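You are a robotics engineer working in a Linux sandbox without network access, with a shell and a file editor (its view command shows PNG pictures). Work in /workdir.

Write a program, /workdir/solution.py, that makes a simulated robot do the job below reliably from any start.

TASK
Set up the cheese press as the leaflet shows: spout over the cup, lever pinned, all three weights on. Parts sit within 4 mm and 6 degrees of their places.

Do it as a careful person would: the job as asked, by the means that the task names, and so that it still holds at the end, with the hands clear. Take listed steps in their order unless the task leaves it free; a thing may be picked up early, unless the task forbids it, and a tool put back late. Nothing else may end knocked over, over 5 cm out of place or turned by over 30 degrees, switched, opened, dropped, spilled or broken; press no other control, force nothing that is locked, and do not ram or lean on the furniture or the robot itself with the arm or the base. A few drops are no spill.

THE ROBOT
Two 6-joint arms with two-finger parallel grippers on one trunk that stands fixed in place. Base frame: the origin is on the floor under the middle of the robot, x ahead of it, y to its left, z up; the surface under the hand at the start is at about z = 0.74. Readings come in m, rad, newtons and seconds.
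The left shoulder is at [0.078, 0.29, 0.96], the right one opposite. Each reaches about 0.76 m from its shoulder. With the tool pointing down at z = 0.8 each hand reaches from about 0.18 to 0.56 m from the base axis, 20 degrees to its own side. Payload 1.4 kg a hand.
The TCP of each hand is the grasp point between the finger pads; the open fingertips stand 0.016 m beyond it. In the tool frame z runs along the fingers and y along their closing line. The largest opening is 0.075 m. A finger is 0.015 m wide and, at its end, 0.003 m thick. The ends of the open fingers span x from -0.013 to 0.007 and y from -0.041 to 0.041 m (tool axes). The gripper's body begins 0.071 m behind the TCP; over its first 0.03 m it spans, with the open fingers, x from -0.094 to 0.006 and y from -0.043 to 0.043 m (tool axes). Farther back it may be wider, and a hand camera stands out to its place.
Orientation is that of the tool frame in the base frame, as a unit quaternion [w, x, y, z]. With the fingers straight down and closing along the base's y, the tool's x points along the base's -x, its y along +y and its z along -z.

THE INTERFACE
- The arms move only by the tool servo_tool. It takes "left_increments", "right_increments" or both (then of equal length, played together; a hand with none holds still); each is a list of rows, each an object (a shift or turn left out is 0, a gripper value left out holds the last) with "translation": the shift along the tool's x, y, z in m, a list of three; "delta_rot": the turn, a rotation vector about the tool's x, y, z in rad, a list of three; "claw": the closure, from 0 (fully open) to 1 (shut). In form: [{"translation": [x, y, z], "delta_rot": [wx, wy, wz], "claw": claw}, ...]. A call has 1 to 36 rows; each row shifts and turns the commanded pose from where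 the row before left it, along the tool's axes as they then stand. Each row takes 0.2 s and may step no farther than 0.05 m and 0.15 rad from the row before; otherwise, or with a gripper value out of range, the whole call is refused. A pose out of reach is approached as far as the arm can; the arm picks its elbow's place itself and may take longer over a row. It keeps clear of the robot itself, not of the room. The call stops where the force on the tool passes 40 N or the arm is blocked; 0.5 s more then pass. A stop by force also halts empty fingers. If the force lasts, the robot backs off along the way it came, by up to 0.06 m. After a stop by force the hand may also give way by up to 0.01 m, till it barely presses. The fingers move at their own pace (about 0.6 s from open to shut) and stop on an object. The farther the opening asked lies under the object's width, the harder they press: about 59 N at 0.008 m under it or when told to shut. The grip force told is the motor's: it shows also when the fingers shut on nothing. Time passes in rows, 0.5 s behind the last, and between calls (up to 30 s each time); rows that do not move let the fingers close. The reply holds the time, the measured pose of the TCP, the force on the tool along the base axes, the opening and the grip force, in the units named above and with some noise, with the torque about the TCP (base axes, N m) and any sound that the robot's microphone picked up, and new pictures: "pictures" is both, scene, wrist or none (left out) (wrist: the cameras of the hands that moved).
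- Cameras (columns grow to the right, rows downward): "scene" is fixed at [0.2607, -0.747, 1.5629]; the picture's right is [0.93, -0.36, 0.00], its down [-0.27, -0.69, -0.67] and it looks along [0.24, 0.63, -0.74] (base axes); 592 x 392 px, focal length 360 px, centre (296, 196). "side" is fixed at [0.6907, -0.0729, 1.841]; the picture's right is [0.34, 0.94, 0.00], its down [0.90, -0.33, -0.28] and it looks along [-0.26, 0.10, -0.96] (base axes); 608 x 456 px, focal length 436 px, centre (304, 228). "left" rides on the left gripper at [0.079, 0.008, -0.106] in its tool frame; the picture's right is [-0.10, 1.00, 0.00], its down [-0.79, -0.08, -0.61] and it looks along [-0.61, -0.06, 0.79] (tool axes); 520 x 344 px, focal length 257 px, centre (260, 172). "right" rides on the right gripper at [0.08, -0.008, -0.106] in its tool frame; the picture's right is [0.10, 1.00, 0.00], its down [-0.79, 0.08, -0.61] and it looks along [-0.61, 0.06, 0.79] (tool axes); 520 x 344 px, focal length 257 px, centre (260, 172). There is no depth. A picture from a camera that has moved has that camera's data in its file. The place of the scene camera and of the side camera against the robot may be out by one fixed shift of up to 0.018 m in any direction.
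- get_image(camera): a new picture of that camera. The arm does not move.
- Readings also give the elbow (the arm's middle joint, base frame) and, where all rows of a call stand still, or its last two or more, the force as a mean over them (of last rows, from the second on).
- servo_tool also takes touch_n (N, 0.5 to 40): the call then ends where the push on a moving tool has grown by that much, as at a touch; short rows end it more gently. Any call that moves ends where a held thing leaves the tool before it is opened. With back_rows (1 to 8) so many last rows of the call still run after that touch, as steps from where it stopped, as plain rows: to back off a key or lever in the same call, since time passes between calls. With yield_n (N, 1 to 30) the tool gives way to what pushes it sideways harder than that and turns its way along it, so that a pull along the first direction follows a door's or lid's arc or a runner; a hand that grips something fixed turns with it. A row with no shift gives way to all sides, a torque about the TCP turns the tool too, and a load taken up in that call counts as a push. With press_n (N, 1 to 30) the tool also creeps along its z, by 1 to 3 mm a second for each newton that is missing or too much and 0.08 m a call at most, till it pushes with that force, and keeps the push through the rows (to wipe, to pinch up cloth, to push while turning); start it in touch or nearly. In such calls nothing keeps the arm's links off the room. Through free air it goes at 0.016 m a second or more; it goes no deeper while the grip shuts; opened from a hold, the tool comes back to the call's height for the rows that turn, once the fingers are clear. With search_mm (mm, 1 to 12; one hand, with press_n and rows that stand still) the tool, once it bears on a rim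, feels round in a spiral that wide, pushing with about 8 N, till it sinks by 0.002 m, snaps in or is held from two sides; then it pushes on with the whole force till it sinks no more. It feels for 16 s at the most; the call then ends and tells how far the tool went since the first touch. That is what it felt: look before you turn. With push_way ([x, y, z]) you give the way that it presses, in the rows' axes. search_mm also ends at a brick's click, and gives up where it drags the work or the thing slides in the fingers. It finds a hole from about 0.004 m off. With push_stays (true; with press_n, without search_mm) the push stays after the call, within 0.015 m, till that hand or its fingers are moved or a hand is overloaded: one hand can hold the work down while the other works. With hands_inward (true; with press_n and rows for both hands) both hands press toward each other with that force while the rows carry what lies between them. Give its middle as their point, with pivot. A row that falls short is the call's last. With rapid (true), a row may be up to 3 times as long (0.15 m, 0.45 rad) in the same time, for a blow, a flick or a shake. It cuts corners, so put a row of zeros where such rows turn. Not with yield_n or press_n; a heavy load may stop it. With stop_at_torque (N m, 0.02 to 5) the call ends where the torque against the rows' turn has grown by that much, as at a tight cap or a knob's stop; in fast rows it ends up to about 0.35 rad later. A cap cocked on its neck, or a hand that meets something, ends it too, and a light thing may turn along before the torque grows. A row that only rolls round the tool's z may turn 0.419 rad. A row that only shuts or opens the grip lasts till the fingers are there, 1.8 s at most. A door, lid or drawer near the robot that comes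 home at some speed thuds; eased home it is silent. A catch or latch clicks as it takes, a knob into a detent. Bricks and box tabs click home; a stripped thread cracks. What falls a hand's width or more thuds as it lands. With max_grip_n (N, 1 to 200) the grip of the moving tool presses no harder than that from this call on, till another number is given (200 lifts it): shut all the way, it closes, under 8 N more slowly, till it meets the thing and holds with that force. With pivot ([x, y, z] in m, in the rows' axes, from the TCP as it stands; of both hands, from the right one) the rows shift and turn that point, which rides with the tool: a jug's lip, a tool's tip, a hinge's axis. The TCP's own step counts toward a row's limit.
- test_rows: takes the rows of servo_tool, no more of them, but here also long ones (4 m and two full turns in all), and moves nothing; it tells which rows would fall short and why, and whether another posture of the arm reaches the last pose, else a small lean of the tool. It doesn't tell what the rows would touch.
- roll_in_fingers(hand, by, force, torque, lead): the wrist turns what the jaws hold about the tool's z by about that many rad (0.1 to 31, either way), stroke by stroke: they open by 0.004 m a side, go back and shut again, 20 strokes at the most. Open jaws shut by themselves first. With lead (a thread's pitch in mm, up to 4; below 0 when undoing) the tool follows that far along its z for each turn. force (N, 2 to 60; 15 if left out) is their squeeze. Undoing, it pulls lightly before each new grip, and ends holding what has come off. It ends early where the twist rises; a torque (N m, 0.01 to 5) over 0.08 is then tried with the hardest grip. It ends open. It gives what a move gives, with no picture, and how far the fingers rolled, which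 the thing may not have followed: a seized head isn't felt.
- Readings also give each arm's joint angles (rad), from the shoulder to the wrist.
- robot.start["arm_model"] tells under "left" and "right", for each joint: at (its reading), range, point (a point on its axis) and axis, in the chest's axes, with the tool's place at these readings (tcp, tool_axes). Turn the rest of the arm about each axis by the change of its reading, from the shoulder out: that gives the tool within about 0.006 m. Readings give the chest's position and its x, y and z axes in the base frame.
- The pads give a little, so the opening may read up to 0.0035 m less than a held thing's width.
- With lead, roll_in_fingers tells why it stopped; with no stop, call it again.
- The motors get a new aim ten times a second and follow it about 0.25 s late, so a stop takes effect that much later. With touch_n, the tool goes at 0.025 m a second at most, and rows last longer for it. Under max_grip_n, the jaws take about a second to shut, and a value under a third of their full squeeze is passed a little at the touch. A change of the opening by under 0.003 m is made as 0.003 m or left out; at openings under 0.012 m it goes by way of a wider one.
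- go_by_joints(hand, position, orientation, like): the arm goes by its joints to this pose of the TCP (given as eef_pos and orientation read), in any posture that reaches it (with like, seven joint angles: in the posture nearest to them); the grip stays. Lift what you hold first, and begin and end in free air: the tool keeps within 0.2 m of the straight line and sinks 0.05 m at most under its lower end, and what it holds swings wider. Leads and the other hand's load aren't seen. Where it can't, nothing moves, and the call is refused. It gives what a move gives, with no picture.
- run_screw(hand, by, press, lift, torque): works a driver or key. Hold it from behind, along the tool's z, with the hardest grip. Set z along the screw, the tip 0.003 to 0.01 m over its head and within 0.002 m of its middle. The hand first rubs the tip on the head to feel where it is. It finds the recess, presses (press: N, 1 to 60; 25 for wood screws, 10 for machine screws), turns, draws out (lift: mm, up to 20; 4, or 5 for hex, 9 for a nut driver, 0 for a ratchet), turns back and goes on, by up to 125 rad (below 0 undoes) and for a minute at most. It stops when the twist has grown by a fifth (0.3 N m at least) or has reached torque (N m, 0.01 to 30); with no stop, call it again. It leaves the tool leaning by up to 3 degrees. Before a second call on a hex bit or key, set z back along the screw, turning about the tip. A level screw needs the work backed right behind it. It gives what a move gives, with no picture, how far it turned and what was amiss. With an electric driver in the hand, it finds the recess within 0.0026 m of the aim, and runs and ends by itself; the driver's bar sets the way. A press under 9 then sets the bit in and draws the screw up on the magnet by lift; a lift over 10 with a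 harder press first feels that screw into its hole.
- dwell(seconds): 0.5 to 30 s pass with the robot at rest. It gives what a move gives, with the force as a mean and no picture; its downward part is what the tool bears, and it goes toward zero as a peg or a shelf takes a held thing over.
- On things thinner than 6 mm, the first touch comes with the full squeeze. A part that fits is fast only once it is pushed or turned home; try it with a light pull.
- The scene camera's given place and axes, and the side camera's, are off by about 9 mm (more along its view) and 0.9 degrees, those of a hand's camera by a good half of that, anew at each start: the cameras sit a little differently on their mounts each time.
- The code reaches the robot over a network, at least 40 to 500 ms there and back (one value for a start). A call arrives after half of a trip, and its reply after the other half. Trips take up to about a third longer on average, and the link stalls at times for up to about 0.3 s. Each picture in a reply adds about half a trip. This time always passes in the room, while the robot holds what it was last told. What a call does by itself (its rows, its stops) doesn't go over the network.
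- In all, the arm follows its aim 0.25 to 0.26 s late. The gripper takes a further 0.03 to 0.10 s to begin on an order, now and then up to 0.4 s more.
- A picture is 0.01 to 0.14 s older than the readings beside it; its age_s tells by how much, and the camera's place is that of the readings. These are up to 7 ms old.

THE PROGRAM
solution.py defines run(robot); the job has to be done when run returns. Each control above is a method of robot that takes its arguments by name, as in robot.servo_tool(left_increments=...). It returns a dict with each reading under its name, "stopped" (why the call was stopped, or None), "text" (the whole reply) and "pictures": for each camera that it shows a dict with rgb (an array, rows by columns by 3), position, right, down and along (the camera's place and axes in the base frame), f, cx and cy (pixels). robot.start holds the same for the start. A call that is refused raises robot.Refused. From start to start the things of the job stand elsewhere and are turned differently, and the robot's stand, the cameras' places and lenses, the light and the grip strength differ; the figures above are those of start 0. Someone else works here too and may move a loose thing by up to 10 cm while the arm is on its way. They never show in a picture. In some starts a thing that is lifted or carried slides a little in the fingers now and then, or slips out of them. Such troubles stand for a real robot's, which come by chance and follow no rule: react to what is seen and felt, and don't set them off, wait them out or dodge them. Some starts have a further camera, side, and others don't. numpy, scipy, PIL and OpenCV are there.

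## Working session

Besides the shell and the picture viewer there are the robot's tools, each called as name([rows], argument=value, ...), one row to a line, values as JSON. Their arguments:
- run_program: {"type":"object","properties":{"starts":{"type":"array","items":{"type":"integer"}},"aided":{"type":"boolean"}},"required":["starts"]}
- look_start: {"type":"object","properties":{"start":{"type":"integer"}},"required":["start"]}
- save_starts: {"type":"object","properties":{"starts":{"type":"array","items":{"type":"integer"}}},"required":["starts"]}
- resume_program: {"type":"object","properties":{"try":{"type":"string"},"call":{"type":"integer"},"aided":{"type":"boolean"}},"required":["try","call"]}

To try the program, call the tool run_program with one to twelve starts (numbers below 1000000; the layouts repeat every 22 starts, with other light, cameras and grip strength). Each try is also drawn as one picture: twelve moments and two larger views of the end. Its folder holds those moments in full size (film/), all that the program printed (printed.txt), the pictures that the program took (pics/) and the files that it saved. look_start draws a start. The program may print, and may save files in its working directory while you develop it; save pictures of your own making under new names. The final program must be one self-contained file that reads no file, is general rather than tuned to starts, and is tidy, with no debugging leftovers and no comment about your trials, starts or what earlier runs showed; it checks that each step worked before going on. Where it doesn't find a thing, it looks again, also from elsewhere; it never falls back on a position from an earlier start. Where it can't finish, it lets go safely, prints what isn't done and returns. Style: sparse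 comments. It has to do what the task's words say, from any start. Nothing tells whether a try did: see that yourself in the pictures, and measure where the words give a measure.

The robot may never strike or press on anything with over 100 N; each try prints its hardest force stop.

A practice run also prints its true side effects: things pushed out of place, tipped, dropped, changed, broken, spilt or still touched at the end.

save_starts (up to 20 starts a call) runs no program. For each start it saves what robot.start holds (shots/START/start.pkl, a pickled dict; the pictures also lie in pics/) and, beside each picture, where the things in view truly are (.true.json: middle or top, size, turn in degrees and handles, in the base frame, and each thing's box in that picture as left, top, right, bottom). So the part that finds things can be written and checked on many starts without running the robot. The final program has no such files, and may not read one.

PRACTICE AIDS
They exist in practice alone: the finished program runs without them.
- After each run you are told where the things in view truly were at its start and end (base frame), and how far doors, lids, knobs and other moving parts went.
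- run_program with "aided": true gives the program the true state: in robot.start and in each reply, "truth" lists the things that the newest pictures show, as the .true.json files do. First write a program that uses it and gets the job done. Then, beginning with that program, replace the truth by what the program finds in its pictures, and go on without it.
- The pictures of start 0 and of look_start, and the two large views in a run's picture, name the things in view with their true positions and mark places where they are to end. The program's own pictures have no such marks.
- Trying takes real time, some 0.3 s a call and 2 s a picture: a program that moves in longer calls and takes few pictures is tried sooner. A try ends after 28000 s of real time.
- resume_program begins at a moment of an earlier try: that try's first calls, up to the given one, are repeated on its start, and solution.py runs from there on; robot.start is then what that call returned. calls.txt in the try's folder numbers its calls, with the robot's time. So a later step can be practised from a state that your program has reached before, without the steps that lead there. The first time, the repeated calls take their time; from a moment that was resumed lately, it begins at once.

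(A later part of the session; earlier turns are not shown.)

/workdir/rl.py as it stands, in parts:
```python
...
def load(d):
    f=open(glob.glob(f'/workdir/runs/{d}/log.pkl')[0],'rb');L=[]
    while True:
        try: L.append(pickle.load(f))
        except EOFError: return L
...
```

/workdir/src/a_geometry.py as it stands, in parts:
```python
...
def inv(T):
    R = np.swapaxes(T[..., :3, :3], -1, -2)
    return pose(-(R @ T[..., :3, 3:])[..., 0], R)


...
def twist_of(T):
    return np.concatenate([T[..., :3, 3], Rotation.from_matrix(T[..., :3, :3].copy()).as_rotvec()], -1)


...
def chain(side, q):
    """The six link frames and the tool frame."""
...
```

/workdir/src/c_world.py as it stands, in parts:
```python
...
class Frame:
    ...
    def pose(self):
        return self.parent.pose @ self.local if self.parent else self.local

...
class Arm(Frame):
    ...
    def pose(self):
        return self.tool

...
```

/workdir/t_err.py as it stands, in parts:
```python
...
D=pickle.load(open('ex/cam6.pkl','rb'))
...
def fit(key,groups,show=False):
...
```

View /workdir/v/a.png

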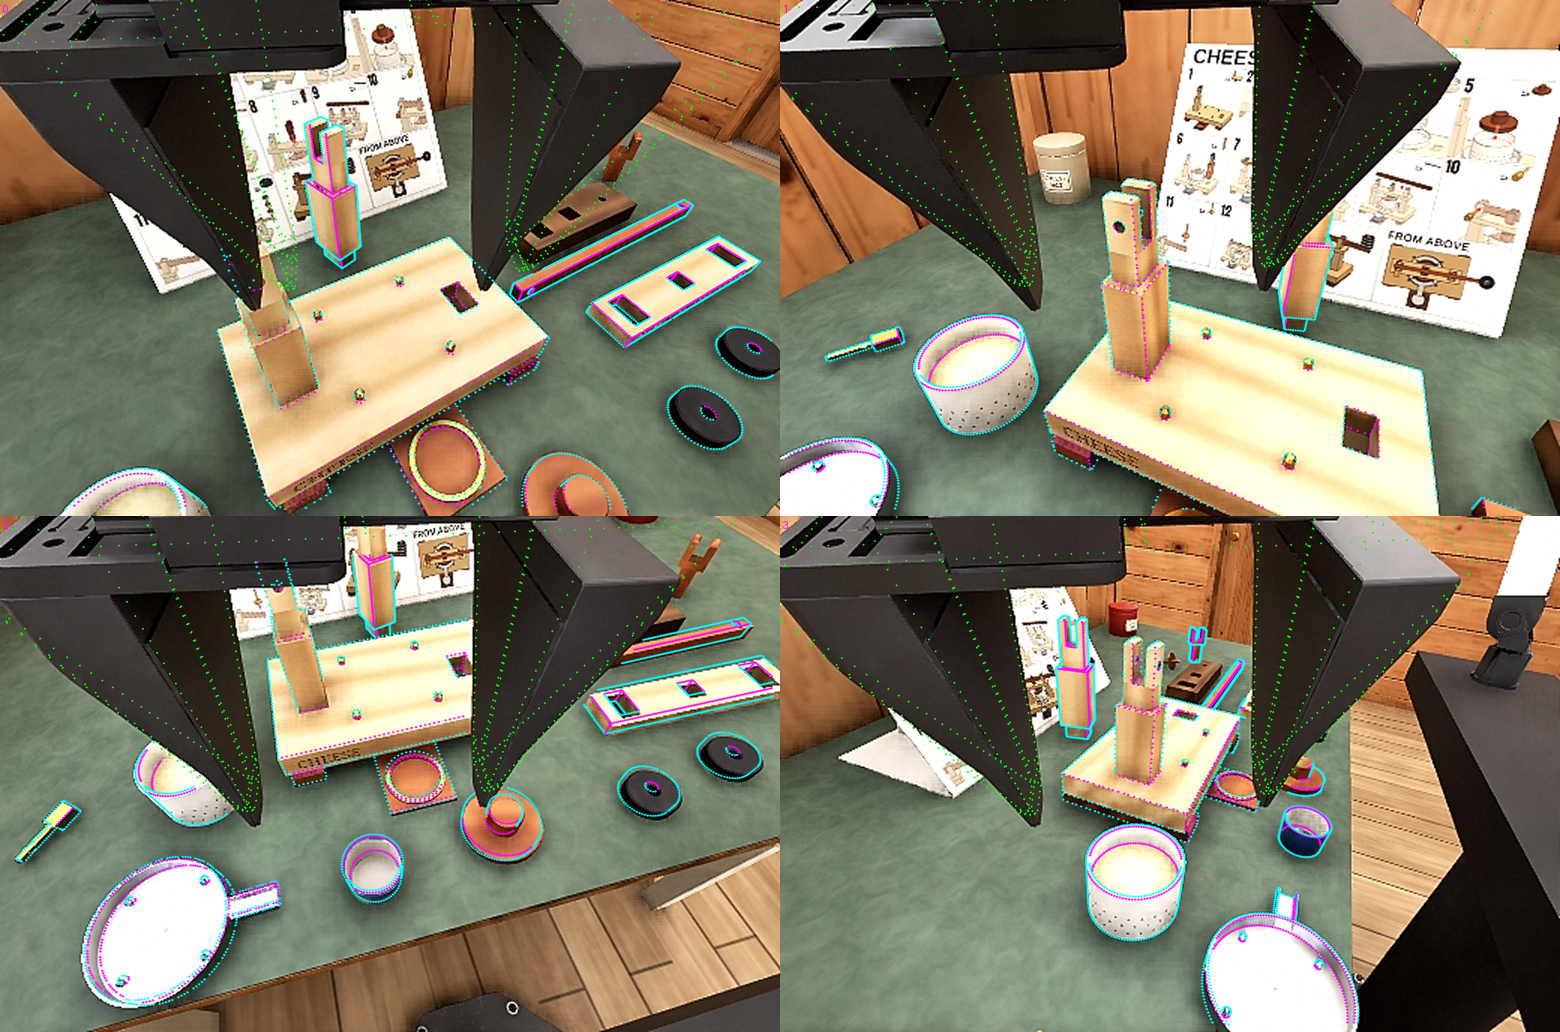

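```bash
cd /workdir; python - <<'E'
from t_err import *
for k in D: print(k,twist_of(D[k][0])*1e3)
L=load('006_start4')
for i in (0,3,6,10):
    r=L[i][2];p=r['pictures']['left'];T=chain(-1,np.delete(r['left_joint angles'],2))[6]
    print(i,p['f'],p['cx'],p['age_s'],twist_of(inv(T)@pose(p['position'],Rotation.from_matrix(np.c_[p['right'],p['down'],p['along']]).as_matrix()))*1e3)
B=['dq','t','mt','mr','br','play','sag']
fit((4,'left'),B+['tr'],True)
fit((4,'left'),B+['len','gain','ax'],True)
for r in D[4,'left'][1]: print(r[0],np.sqrt(np.diag(r[3]))*1e3)
E
```

```text
(0, 'left') [  79.46    8.25 -106.35 -497.36 -547.46 1602.03]
(0, 'right') [  79.19   -6.9  -106.22 -534.36 -483.92 1416.12]
(2, 'left') [  79.19    8.12 -106.74 -494.37 -547.74 1604.11]
(2, 'right') [  78.79   -7.32 -106.39 -530.66 -484.15 1417.38]
(4, 'left') [  79.74    8.   -106.42 -495.78 -547.49 1600.26]
(4, 'right') [  79.97   -7.02 -106.33 -531.38 -484.89 1414.8 ]
(8, 'left') [  80.1     8.07 -106.6  -494.97 -547.5  1602.94]
(8, 'right') [  79.88   -7.31 -106.39 -532.18 -483.21 1416.19]
(9, 'left') [  79.43    7.3  -106.61 -496.68 -546.41 1601.46]
(9, 'right') [  79.41   -8.64 -106.25 -533.62 -482.36 1415.05]
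(13, 'left') [  79.98    7.59 -106.7  -497.44 -547.68 1600.82]
(13, 'right') [  80.19   -7.74 -106.36 -534.29 -484.4  1413.79]
(16, 'left') [  79.38    7.45 -106.59 -496.66 -548.4  1601.41]
(16, 'right') [  79.43   -8.46 -106.47 -533.79 -484.85 1415.07]
(18, 'left') [  79.84    7.24 -106.3  -496.21 -547.14 1601.03]
(18, 'right') [  79.96   -8.7  -106.19 -533.62 -483.79 1414.02]
0 257.3 260.0 0.051 [  79.71    7.9  -106.26 -495.15 -547.49 1601.11]
3 257.3 260.0 0.024 [  79.79    8.05 -106.63 -497.63 -548.59 1599.44]
6 257.3 260.0 0.049 [  79.3     7.95 -106.84 -495.81 -547.36 1599.67]
10 257.3 260.0 0.033 [  79.88    8.23 -106.62 -496.55 -548.92 1600.03]
(4, 'left') 325 dq [-1.    0.33 -1.68  9.66 -1.29  0.48] t [ 31.94   0.41 -15.9 ] mt [-7.65 -0.88  9.42] mr [-0.   -0.03 -0.  ] br [ 0.36 -0.24] play [0.1  0.06] sag [ 0.67  2.41 14.08] tr [ 0.39 -0.29  0.14]
(4, 'left') 274 dq [-1.23  0.98 -1.92  9.2  -1.23  0.36] t [32.18  0.14 -7.95] mt [-7.08 -2.52 10.46] mr [-0.34 -0.31 -0.22] br [ 0.37 -0.21] play [0.1  0.01] sag [-0.5  -1.11 18.25] len [-3.74 -2.09 -0.16] gain [ 0.47 14.37  8.21 -2.35 -6.78 -0.36] ax [ 0.04  0.14 -0.21 -0.06  0.12 -0.13  0.05 -0.14]
[0.51 0.51 1.   1.37 1.59 0.07] [0.37 0.46 0.26 1.21 0.79 0.58]
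[ 0.84  0.53  1.1   1.21  1.64 -0.65] [0.6  0.48 0.29 1.07 1.37 1.03]
[ 0.32  0.54  1.1   1.07  1.22 -0.66] [0.27 0.21 0.29 0.74 0.64 0.89]
[0.66 0.39 1.3  1.16 1.88 1.14] [0.36 0.61 0.29 1.85 0.92 0.56]
[0.45 0.49 1.12 1.04 1.54 1.07] [0.41 0.7  0.36 2.14 1.17 0.83]
[ 0.87  0.49  1.26  0.84  2.   -0.03] [0.52 0.56 0.24 1.62 1.19 0.79]
[0.6  0.18 1.25 1.28 1.61 0.06] [0.52 0.64 0.38 1.48 0.96 0.78]
[0.74 0.11 1.62 1.35 1.6  0.57] [0.4  0.52 0.19 1.22 0.77 0.45]
[-0.12 -0.11  1.84  1.34  1.57 -0.12] [0.65 0.75 0.44 1.82 1.45 0.71]
[-0.75  0.17  1.55  1.37  1.53 -0.75] [0.57 0.73 0.62 1.42 1.34 0.81]
[-0.5   0.55  1.02  1.36  1.52 -0.24] [0.7  1.07 0.86 3.21 1.9  1.63]
[-0.35  0.35  1.31  1.42  1.3  -1.48] [0.53 0.55 0.39 1.12 1.08 0.89]
[-0.    0.58  0.97  1.35  1.57 -0.01] [0.36 0.37 0.29 1.05 0.97 0.75]
[0.33 0.43 1.2  1.41 1.85 1.45] [0.42 0.31 0.3  1.1  1.25 0.96]
[ 0.1   0.7   0.83  1.15  1.42 -0.3 ] [0.26 0.26 0.33 0.97 0.62 0.9 ]
```

```bash
cd /workdir && ls -la . src dev runs && wc -l src/*.py dev/*.py
```

```text
.:
total 112
drwxr-xr-x 10 agent agent  4096 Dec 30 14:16 .
drwxr-xr-x 22 root  root   4096 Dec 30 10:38 ..
-rw-r--r--  1 agent agent   174 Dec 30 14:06 S.py
-rw-r--r--  1 agent agent   613 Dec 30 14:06 build.py
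drwxr-xr-x  2 agent agent  4096 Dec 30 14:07 dev
-rw-r--r--  1 agent agent  1422 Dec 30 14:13 dv.py
drwxr-xr-x  2 agent agent  4096 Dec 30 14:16 ex
-rw-r--r--  1 agent agent   884 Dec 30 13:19 mont.py
drwxr-xr-x  2 agent agent  4096 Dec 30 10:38 pics
-rw-r--r--  1 agent agent   326 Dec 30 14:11 rl.py
drwxr-xr-x 15 agent agent  4096 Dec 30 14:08 runs
drwxr-xr-x 36 agent agent  4096 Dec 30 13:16 shots
-rw-r--r--  1 agent agent 26784 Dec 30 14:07 solution.py
drwxr-xr-x  2 agent agent  4096 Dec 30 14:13 src
drwxr-xr-x  3 agent agent  4096 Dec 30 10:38 start0
-rw-r--r--  1 agent agent  1051 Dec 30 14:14 t_all.py
-rw-r--r--  1 agent agent  1067 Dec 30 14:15 t_cam.py
-rw-r--r--  1 agent agent  2225 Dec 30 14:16 t_err.py
-rw-r--r--  1 agent agent  1302 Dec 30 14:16 t_track.py
-rw-r--r--  1 agent agent   630 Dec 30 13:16 tl.py
drwxr-xr-x  2 agent agent  4096 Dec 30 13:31 v

dev:
total 16
drwxr-xr-x  2 agent agent 4096 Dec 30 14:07 .
drwxr-xr-x 10 agent agent 4096 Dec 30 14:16 ..
-rw-r--r--  1 agent agent  468 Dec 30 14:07 hooks.py
-rw-r--r--  1 agent agent 1636 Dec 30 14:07 survey0.py

runs:
total 60
drwxr-xr-x 15 agent agent 4096 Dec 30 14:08 .
drwxr-xr-x 10 agent agent 4096 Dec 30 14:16 ..
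drwxr-xr-x  4 agent agent 4096 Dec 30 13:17 003_start0
drwxr-xr-x  4 agent agent 4096 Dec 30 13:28 004_start0
drwxr-xr-x  4 agent agent 4096 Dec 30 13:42 005_start0
drwxr-xr-x  4 agent agent 4096 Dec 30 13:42 005_start14
drwxr-xr-x  4 agent agent 4096 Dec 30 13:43 005_start5
drwxr-xr-x  4 agent agent 4096 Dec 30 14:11 006_start0
drwxr-xr-x  4 agent agent 4096 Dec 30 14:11 006_start13
drwxr-xr-x  4 agent agent 4096 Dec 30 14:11 006_start16
drwxr-xr-x  4 agent agent 4096 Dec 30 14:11 006_start18
drwxr-xr-x  4 agent agent 4096 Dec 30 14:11 006_start2
drwxr-xr-x  4 agent agent 4096 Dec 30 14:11 006_start4
drwxr-xr-x  4 agent agent 4096 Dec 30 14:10 006_start8
drwxr-xr-x  4 agent agent 4096 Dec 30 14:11 006_start9

src:
total 56
drwxr-xr-x  2 agent agent  4096 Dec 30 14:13 .
drwxr-xr-x 10 agent agent  4096 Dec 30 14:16 ..
-rw-r--r--  1 agent agent  5133 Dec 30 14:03 a_geometry.py
-rw-r--r--  1 agent agent 11243 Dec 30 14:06 b_shapes.py
-rw-r--r--  1 agent agent  8639 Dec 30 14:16 c_world.py
-rw-r--r--  1 agent agent  1890 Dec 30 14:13 d_body.py
-rw-r--r--  1 agent agent  9774 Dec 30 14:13 e_vision.py
  160 src/a_geometry.py
  235 src/b_shapes.py
  203 src/c_world.py
   36 src/d_body.py
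  211 src/e_vision.py
   16 dev/hooks.py
   22 dev/survey0.py
  883 total
```

```bash
cd /workdir && cat src/a_geometry.py src/b_shapes.py
```

```text
"""Assembles the cheese press with two arms, guided by the hand cameras."""
import itertools
import math

import cv2
import numpy as np
from scipy.ndimage import distance_transform_edt
from scipy.spatial import ConvexHull
from scipy.spatial.transform import Rotation

MM = 1e-3
DEG = math.pi / 180
TABLE = 0.74
UP = np.array([0.0, 0.0, 1.0])
EYE = np.eye(4)
norm = np.linalg.norm


class Trouble(Exception):
    """A step did not work out."""


# ---------------------------------------------------------------- geometry

def rot(axis, angle):
    """Poses that turn about a coordinate axis; angle may be an array."""
    angle = np.asarray(angle, float)
    T = np.zeros(angle.shape + (4, 4))
    a, b = (axis + 1) % 3, (axis + 2) % 3
    T[..., axis, axis] = T[..., 3, 3] = 1
    T[..., a, a] = T[..., b, b] = np.cos(angle)
    T[..., b, a] = np.sin(angle)
    T[..., a, b] = -T[..., b, a]
    return T


def pose(p=(0, 0, 0), R=None):
    p = np.asarray(p, float)
    R = np.eye(3) if R is None else R
    T = np.zeros(np.broadcast_shapes(p.shape[:-1], R.shape[:-2]) + (4, 4))
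    T[..., :3, :3], T[..., :3, 3], T[..., 3, 3] = R, p, 1
    return T


def shift(x=0.0, y=0.0, z=0.0):
    return pose((x * MM, y * MM, z * MM))


def inv(T):
    R = np.swapaxes(T[..., :3, :3], -1, -2)
    return pose(-(R @ T[..., :3, 3:])[..., 0], R)


def apply(T, P):
    if T.ndim == 2:
        return P @ T[:3, :3].T + T[:3, 3]
    return P @ np.swapaxes(T[..., :3, :3], -1, -2) + T[..., None, :3, 3]


def nudge(twist):
    twist = np.asarray(twist, float)
    return pose(twist[..., :3], Rotation.from_rotvec(twist[..., 3:].copy()).as_matrix())


def twist_of(T):
    return np.concatenate([T[..., :3, 3], Rotation.from_matrix(T[..., :3, :3].copy()).as_rotvec()], -1)


def turn_of(T):
    return np.arccos(np.clip((T[..., 0, 0] + T[..., 1, 1] + T[..., 2, 2] - 1) / 2, -1, 1))


def skew(v):
    K = np.zeros(np.shape(v)[:-1] + (3, 3))
    K[..., 0, 1], K[..., 0, 2], K[..., 1, 2] = -v[..., 2], v[..., 1], -v[..., 0]
    return K - np.swapaxes(K, -1, -2)


def adjoint(T):
    A = np.zeros((6, 6))
    A[:3, :3] = A[3:, 3:] = T[:3, :3]
    A[:3, 3:] = skew(T[:3, 3]) @ T[:3, :3]
    return A


def unit(v):
    return v / (norm(v, axis=-1, keepdims=True) + 1e-12)


def grid(*axes):
    return np.stack(np.meshgrid(*axes, indexing='ij'), -1).reshape(-1, len(axes)).astype(float)


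def between(A, B, n):
    """Poses on the straight way from A to B, without A."""
    return A @ nudge(np.outer(np.arange(1, n + 1) / n, twist_of(inv(A) @ B)))


# -------------------------------------------------------------- kinematics

HALF = math.pi / 2
LOW = np.array([-2.583, -1.536, 0.24, -1.536, 0.035, -2.059])
HIGH = np.array([3.019, 2.059, 3.054, 1.536, 3.107, 2.059])
UPPER, FORE, BEND, DROP = 0.264, math.hypot(0.245, 0.06), math.atan2(0.245, 0.06), 0.074
DOWN = rot(1, math.pi)
FLANGE = DOWN @ shift(44, 0, 166.3)


def heading(yaw, pitch, roll=0.0):
    """A tool pointing down, pitched forward and yawed, then rolled about its fingers; in degrees."""
    return rot(2, yaw * DEG) @ rot(1, -pitch * DEG) @ DOWN @ rot(2, roll * DEG)


def chain(side, q):
    """The six link frames and the tool frame."""
    q = np.moveaxis(np.asarray(q, float), -1, 0)
    steps = [(shift(60, -300 * side, 960), rot(2, side * q[0])), (shift(20), rot(1, q[1])),
             (shift(z=264), rot(1, q[2] - HALF)), (shift(245, 0, 60), rot(1, q[3] - HALF)),
             (shift(z=-74), rot(0, -side * (q[4] - HALF))), (EYE, rot(2, -side * q[5]))]
    frames, T = [], EYE
    for offset, turn in steps:
        T = T @ offset @ turn
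        frames.append(T)
    return frames + [T @ FLANGE]


def joints_for(side, T):
    """Inverse kinematics; NaN where the pose is too far away."""
    W = T @ inv(FLANGE)
    w = W[..., :3, 3] - [0.06, -0.3 * side, 0.96]
    azimuth = np.arctan2(w[..., 1], w[..., 0])
    M = rot(2, -azimuth)[..., :3, :3] @ W[..., :3, :3]
    sway = np.arcsin(np.clip(-M[..., 1, 2], -1, 1))
    pitch = np.arctan2(M[..., 0, 2], M[..., 2, 2])
    roll = np.arctan2(M[..., 1, 0], M[..., 1, 1])
    r = np.hypot(w[..., 0], w[..., 1]) - 0.02 + DROP * np.sin(pitch)
    z = w[..., 2] + DROP * np.cos(pitch)
    k = (r * r + z * z - UPPER ** 2 - FORE ** 2) / (2 * UPPER * FORE)
    k = np.where(np.abs(k) < 1, k, np.nan)
    fold = np.arccos(k)
    shoulder = np.arctan2(r, z) - np.arctan2(FORE * np.sin(fold), UPPER + FORE * k)
    elbow = fold - BEND + HALF
    return np.stack([side * azimuth, shoulder, elbow, pitch - shoulder - elbow + math.pi,
                     HALF - side * sway, -side * roll], -1)


def jacobian(side, frames):
    """Twist of the tool, in its own frame, for each joint."""
    J = np.zeros((6, 6))
    back = inv(frames[6])
    for j, (axis, sign) in enumerate(zip((2, 1, 1, 1, 0, 2), (side, 1, 1, 1, -side, -side))):
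        J[:, j] = sign * adjoint(back @ frames[j])[:, 3 + axis]
    return J


def slack(q):
    """Distance from the nearest joint limit, the stretched elbow or the wrist's singularity."""
    room = np.minimum(q - LOW, HIGH - q) - [0, 0, 0.1, 0, 0.2, 0]
    return np.nan_to_num(room.min(-1), nan=-1.0)


# ------------------------------------------------------------ shapes, in mm

GREEN, PALE, RED, BRASS, BLACK, WHITE, BLUE, DARK, HIDDEN = range(9)
STEP = 2.5 * MM
ALONG_Y = rot(0, -HALF)


def stations(a, b):
    n = max(2, int(norm(b - a) / STEP))
    return a + np.outer((np.arange(n) + 0.5) / n, b - a)


def edge_rows(P, *vectors):
    """Edge samples: point, tangent and the normals of the two faces that meet there."""
    return np.stack(np.broadcast_arrays(P, *vectors), 1)


class Solid:
    cuts = ()

    def minus(self, *cuts):
        self.cuts = cuts
        for cut in cuts:
            self.rows = np.r_[self.rows, cut.rows]
            cut.open_to(self.corners)
        return self

    def distance(self, P):
        return np.maximum.reduce([self.depth(P)] + [-cut.depth(P) for cut in self.cuts])

    def outline(self, eye):
        return []


class Block(Solid):
    """The convex hull of some corners."""

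    def __init__(self, corners, tint=None):
        self.corners, self.tint = np.asarray(corners, float) * MM, tint
        planes = ConvexHull(self.corners).equations
        planes = planes[np.unique(planes.round(6) + 0.0, axis=0, return_index=True)[1]]
        self.normals, self.offsets = planes[:, :3], planes[:, 3]
        on, rows = np.abs(self.corners @ self.normals.T + self.offsets) < 1e-6, []
        for a, b in itertools.combinations(range(len(planes)), 2):
            ends = self.corners[on[:, a] & on[:, b]]
            if len(ends) > 1:
                rows.append(edge_rows(stations(ends[0], ends[-1]), unit(ends[-1] - ends[0]), *self.normals[[a, b]]))
        self.rows = np.concatenate(rows)

    def open_to(self, corners):
        self.offsets = self.offsets - ((corners @ self.normals.T + self.offsets).max(0) < 1e-6)

    def depth(self, P):
        return (self.normals @ P.T + self.offsets[:, None]).max(0)

    def span(self, P, D, grow):
        rate = self.normals @ D.T
        rate[np.abs(rate) < 1e-9] = 1e-9
        t = (grow - self.offsets[:, None] - self.normals @ P.T) / rate
        return np.where(rate < 0, t, -9).max(0), np.where(rate > 0, t, 9).min(0)


class Round(Solid):
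    """A convex solid of revolution with the profile [(radius, height), ...]."""

    def __init__(self, profile, tint=None, at=EYE):
        self.profile, self.tint, self.at, self.back = np.array(profile, float) * MM, tint, at, inv(at)
        run = unit(np.diff(self.profile, axis=0))
        self.normals = np.r_[[[0, -1]], np.c_[run[:, 1], -run[:, 0]], [[0, 1]]]
        self.offsets = -(self.normals * np.r_[self.profile[:1], self.profile]).sum(1)
        widest, rows = self.profile[:, 0].max(), []
        self.corners = apply(at, grid((-widest, widest), (-widest, widest), self.profile[[0, -1], 1]))
        for (r, z), below, above in zip(self.profile, self.normals, self.normals[1:]):
            out = rot(2, np.linspace(0, 2 * math.pi, max(14, int(6.3 * r / STEP)), endpoint=False))[:, :3, 0]
            rows.append(edge_rows(r * out + z * UP, np.cross(UP, out),
                                  below[0] * out + below[1] * UP, above[0] * out + above[1] * UP))
        self.rows = self.placed(np.concatenate(rows))

    def placed(self, rows):
        rows = rows @ self.at[:3, :3].T
        rows[:, 0] += self.at[:3, 3]
        return rows

    def open_to(self, corners):
        z = apply(self.back, corners)[:, 2]
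        self.offsets[0] -= z.min() > self.offsets[0] - 1e-6
        self.offsets[-1] -= z.max() < 1e-6 - self.offsets[-1]

    def depth(self, P):
        Q = apply(self.back, P)
        return (self.normals @ [np.hypot(Q[:, 0], Q[:, 1]), Q[:, 2]] + self.offsets[:, None]).max(0)

    def span(self, P, D, grow):
        Q, D = apply(self.back, P), D @ self.at[:3, :3]
        radius = (self.profile[:, 0].max() if self.tint is None else self.profile[:, 0].min()) + grow
        a = (D[:, :2] ** 2).sum(1) + 1e-12
        b = (Q[:, :2] * D[:, :2]).sum(1)
        square = b * b - a * ((Q[:, :2] ** 2).sum(1) - radius ** 2)
        root = np.sqrt(np.maximum(square, 0))
        rise = np.where(np.abs(D[:, 2]) < 1e-9, 1e-9, D[:, 2])
        u, v = (self.offsets[0] - grow - Q[:, 2]) / rise, (grow - self.offsets[-1] - Q[:, 2]) / rise
        return (np.where(square > 0, np.maximum((-b - root) / a, np.minimum(u, v)), 9),
                np.minimum((root - b) / a, np.maximum(u, v)))

    def outline(self, eye):
        e = apply(self.back, eye)
        for (r0, z0), (r1, z1), (nr, nz) in zip(self.profile, self.profile[1:], self.normals[1:]):
            cos = (nr * r0 + nz * (z0 - e[2])) / (nr * math.hypot(e[0], e[1]) + 1e-9)
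            if abs(cos) < 1 and z1 - z0 > 2.5 * MM:
                for angle in math.atan2(e[1], e[0]) + np.array([-1, 1]) * math.acos(cos):
                    out = np.array([math.cos(angle), math.sin(angle), 0])
                    a, b, n = r0 * out + z0 * UP, r1 * out + z1 * UP, nr * out + nz * UP
                    yield self.placed(edge_rows(stations(a, b), unit(b - a), n, n))


def extent(v):
    return (-v, v) if np.isscalar(v) else v


def box(x, y, z, tint=None, bevel=0.0):
    x, y, z = extent(x), extent(y), extent(z)
    if not bevel:
        return Block(grid(x, y, z), tint)
    top = grid((x[0] + bevel, x[1] - bevel), (y[0] + bevel, y[1] - bevel), z[1:])
    return Block(np.r_[grid(x, y, (z[0], z[1] - bevel)), top], tint)


def rod(radius, z, tint=None, at=EYE, bevel=(0, 0)):
    (z0, z1), (b0, b1) = extent(z), bevel
    sides = [(radius, z0 + b0), (radius, z1 - b1)]
    return Round([(radius - b0, z0)] * bool(b0) + sides + [(radius - b1, z1)] * bool(b1), tint, at)


class Shape:
    """A union of solids, with its edges and with points in and around it."""

    def __init__(self, *solids):
        self.solids = solids
        corners = np.concatenate([s.corners for s in solids])
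        self.low, self.high = corners.min(0), corners.max(0)
        self.middle, self.radius = (self.low + self.high) / 2, norm(self.high - self.low) / 2
        self.find_edges()
        P = np.random.default_rng(0).uniform(self.low - 8 * MM, self.high + 8 * MM, (30000, 3))
        d = self.distance(P)
        self.centre = P[d < 0].mean(0)
        self.skin = P[(d < -0.3 * MM) & (d > -3 * MM)][:600]
        self.tints = np.array([s.tint for s in solids])[np.argmin([s.distance(self.skin) for s in solids], 0)]
        self.halo = P[(d > 4.5 * MM) & (d < 8 * MM)][:300]
        P = np.r_[self.edges[self.convex, 0], self.skin]
        self.probes = P[np.unique(np.round(P / max(5 * MM, self.radius / 14)), axis=0, return_index=True)[1]]

    def distance(self, P):
        return np.minimum.reduce([s.distance(P) for s in self.solids])

    def find_edges(self):
        E = np.concatenate([s.rows for s in self.solids])
        E = E[np.sort(np.unique(np.round(E[:, 0] / 2e-4 + 0.123), axis=0, return_index=True)[1])]
        signs = grid((-1, 1), (-1, 1))
        around = E[:, :1] + 5e-5 * signs @ np.linalg.pinv(E[:, 2:]).transpose(0, 2, 1)
        inside = (self.distance(around.reshape(-1, 3)) < 0).reshape(-1, 4)
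        convex, concave = inside.sum(1) == 1, inside.sum(1) == 3
        E[:, 2:] *= np.where(convex[:, None], -signs[inside.argmax(1)], signs[inside.argmin(1)])[:, :, None]
        self.edges, self.convex = E[convex | concave], convex[convex | concave]
        self.sharp = (self.edges[:, 2] * self.edges[:, 3]).sum(1) < 0.5

    def hides(self, P, eye, grow=-0.2 * MM):
        """Whether the shape stands between each point and the eye."""
        length = norm(eye - P, axis=1)
        D = (eye - P) / length[:, None]
        hidden = np.zeros(len(P), bool)
        for solid in self.solids:
            enter, leave = solid.span(P, D, grow)
            enter, leave = np.maximum(enter, 1.0 * MM), np.minimum(leave, length)
            hit = leave > enter
            for cut in solid.cuts if hit.any() else ():
                a, b = cut.span(P, D, 0.2 * MM)
                hit &= (a > enter) | (b < leave)
            hidden |= hit
        return hidden

    def features(self, eye):
        """Edge samples that face the eye: rows, how much each counts, and which are on the outline."""
        facing = (self.edges[:, 2:] * unit(eye - self.edges[:, :1])).sum(2)
        rim = self.convex & (facing[:, 0] * facing[:, 1] < 0)
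        use = rim | self.sharp & (facing.min(1) > 0.12)
        weight = np.where(rim, 1.0, np.where(self.convex, 0.6, 0.25))
        rows = np.concatenate([self.edges[use]] + [r for s in self.solids for r in s.outline(eye)])
        more = len(rows) - use.sum()
        return rows, np.r_[weight[use], np.ones(more)], np.r_[rim[use], np.ones(more, bool)]


def fork(x, floor, top, tint, hole=None):
    prongs = [box((x - 11, x + 11), y, (floor, top), tint, bevel=2) for y in ((-17, -7.5), (7.5, 17))]
    return [p.minus(rod(4.4, y, at=shift(x, 0, hole) @ ALONG_Y)) if hole else p
            for p, y in zip(prongs, ((-17, -7.5), (7.5, 17)))]


def studs(offset, radius, z, tint):
    return [rod(radius, z, tint, shift(x, y), (0, 1.5)) for x, y in grid((-offset, offset), (-offset, offset))]


def make_shapes():
    hexagon = [(10.3 * math.sin(a), y, 10.3 * math.cos(a)) for a in np.arange(6) * 60 * DEG for y in (-33, -8.7)]
    return {
        'base': Shape(
            box(135, 80, (18, 47.6), PALE).minus(box((78.25, 101.75), 17.7, (24, 47.6))),
            box((-107, -73), 23, (47.6, 139.7), PALE), box((-101, -79), 17, (139.7, 166), PALE),
            *fork(-90, 166, 208, PALE, hole=187), *studs(46.2, 4, (47.6, 54.6), BRASS),
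            box((-129.5, -94.5), 85, (0, 18), RED), box((94.5, 129.5), 85, (0, 18), RED),
            box(36, (-148, -70), (0, 5.5), RED),
            rod(31.5, (5.5, 9.7), BRASS, shift(0, -113)).minus(rod(27.3, (5.5, 9.7), at=shift(0, -113)))),
        'cup': Shape(Round([(25, 0), (27, 33.7)], BLUE).minus(Round([(23.3, 5), (25, 33.7)]))),
        'pan': Shape(
            rod(60.3, (0, 19.1), WHITE).minus(rod(58, (2.9, 19.1))),
            box(10, (-100.3, -59), (2, 11), WHITE).minus(box(8.5, (-100.3, -59), (3.5, 11))),
            *studs(34.2, 3, (2.9, 9), WHITE)),
        'mold': Shape(rod(44.3, (0, 58.8), WHITE).minus(rod(41.3, (35.4, 58.8)))),
        'follower': Shape(rod(38.1, (0, 11.8), RED), rod(15.9, (11.8, 33.2), RED)),
        'post': Shape(box(11, 17, (0, 23), PALE), box(17, 23, (23, 114.5), PALE),
                      box(11, 17, (114.5, 146.4), PALE), *fork(0, 146.4, 182, PALE)),
        'bar': Shape(box(118, 26, (0, 18), PALE).minus(
            box(10.7, 10.7, (0, 18)), box((-101.8, -78.2), 17.9, (0, 18)), box((78.2, 101.8), 17.9, (0, 18)))),
        'plunger': Shape(box(10, 10, (0, 44), RED), box(11, 17, (44, 53.7), RED), *fork(0, 53.7, 80, RED)),
        'lever': Shape(box(163, 7, (0, 20), RED).minus(
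            rod(4.4, 7, at=shift(-146, 0, 10) @ ALONG_Y), rod(4.5, (0, 20), at=shift(145)))),
        'pin': Shape(Block(hexagon, BRASS), rod(3.8, (-8.7, 33), BRASS, ALONG_Y, (0, 1.5))),
        'spindle': Shape(rod(3.8, (0, 19), BRASS), rod(20, (19, 22), BRASS), rod(4.3, (22, 80), BRASS, bevel=(0, 1.5))),
        'weight': Shape(rod(26, (0, 15), BLACK, bevel=(1, 1)).minus(rod(6, (0, 15)))),
        'rack': Shape(box(95, 30, (0, 24), DARK)),
    }


SHAPES = make_shapes()
```

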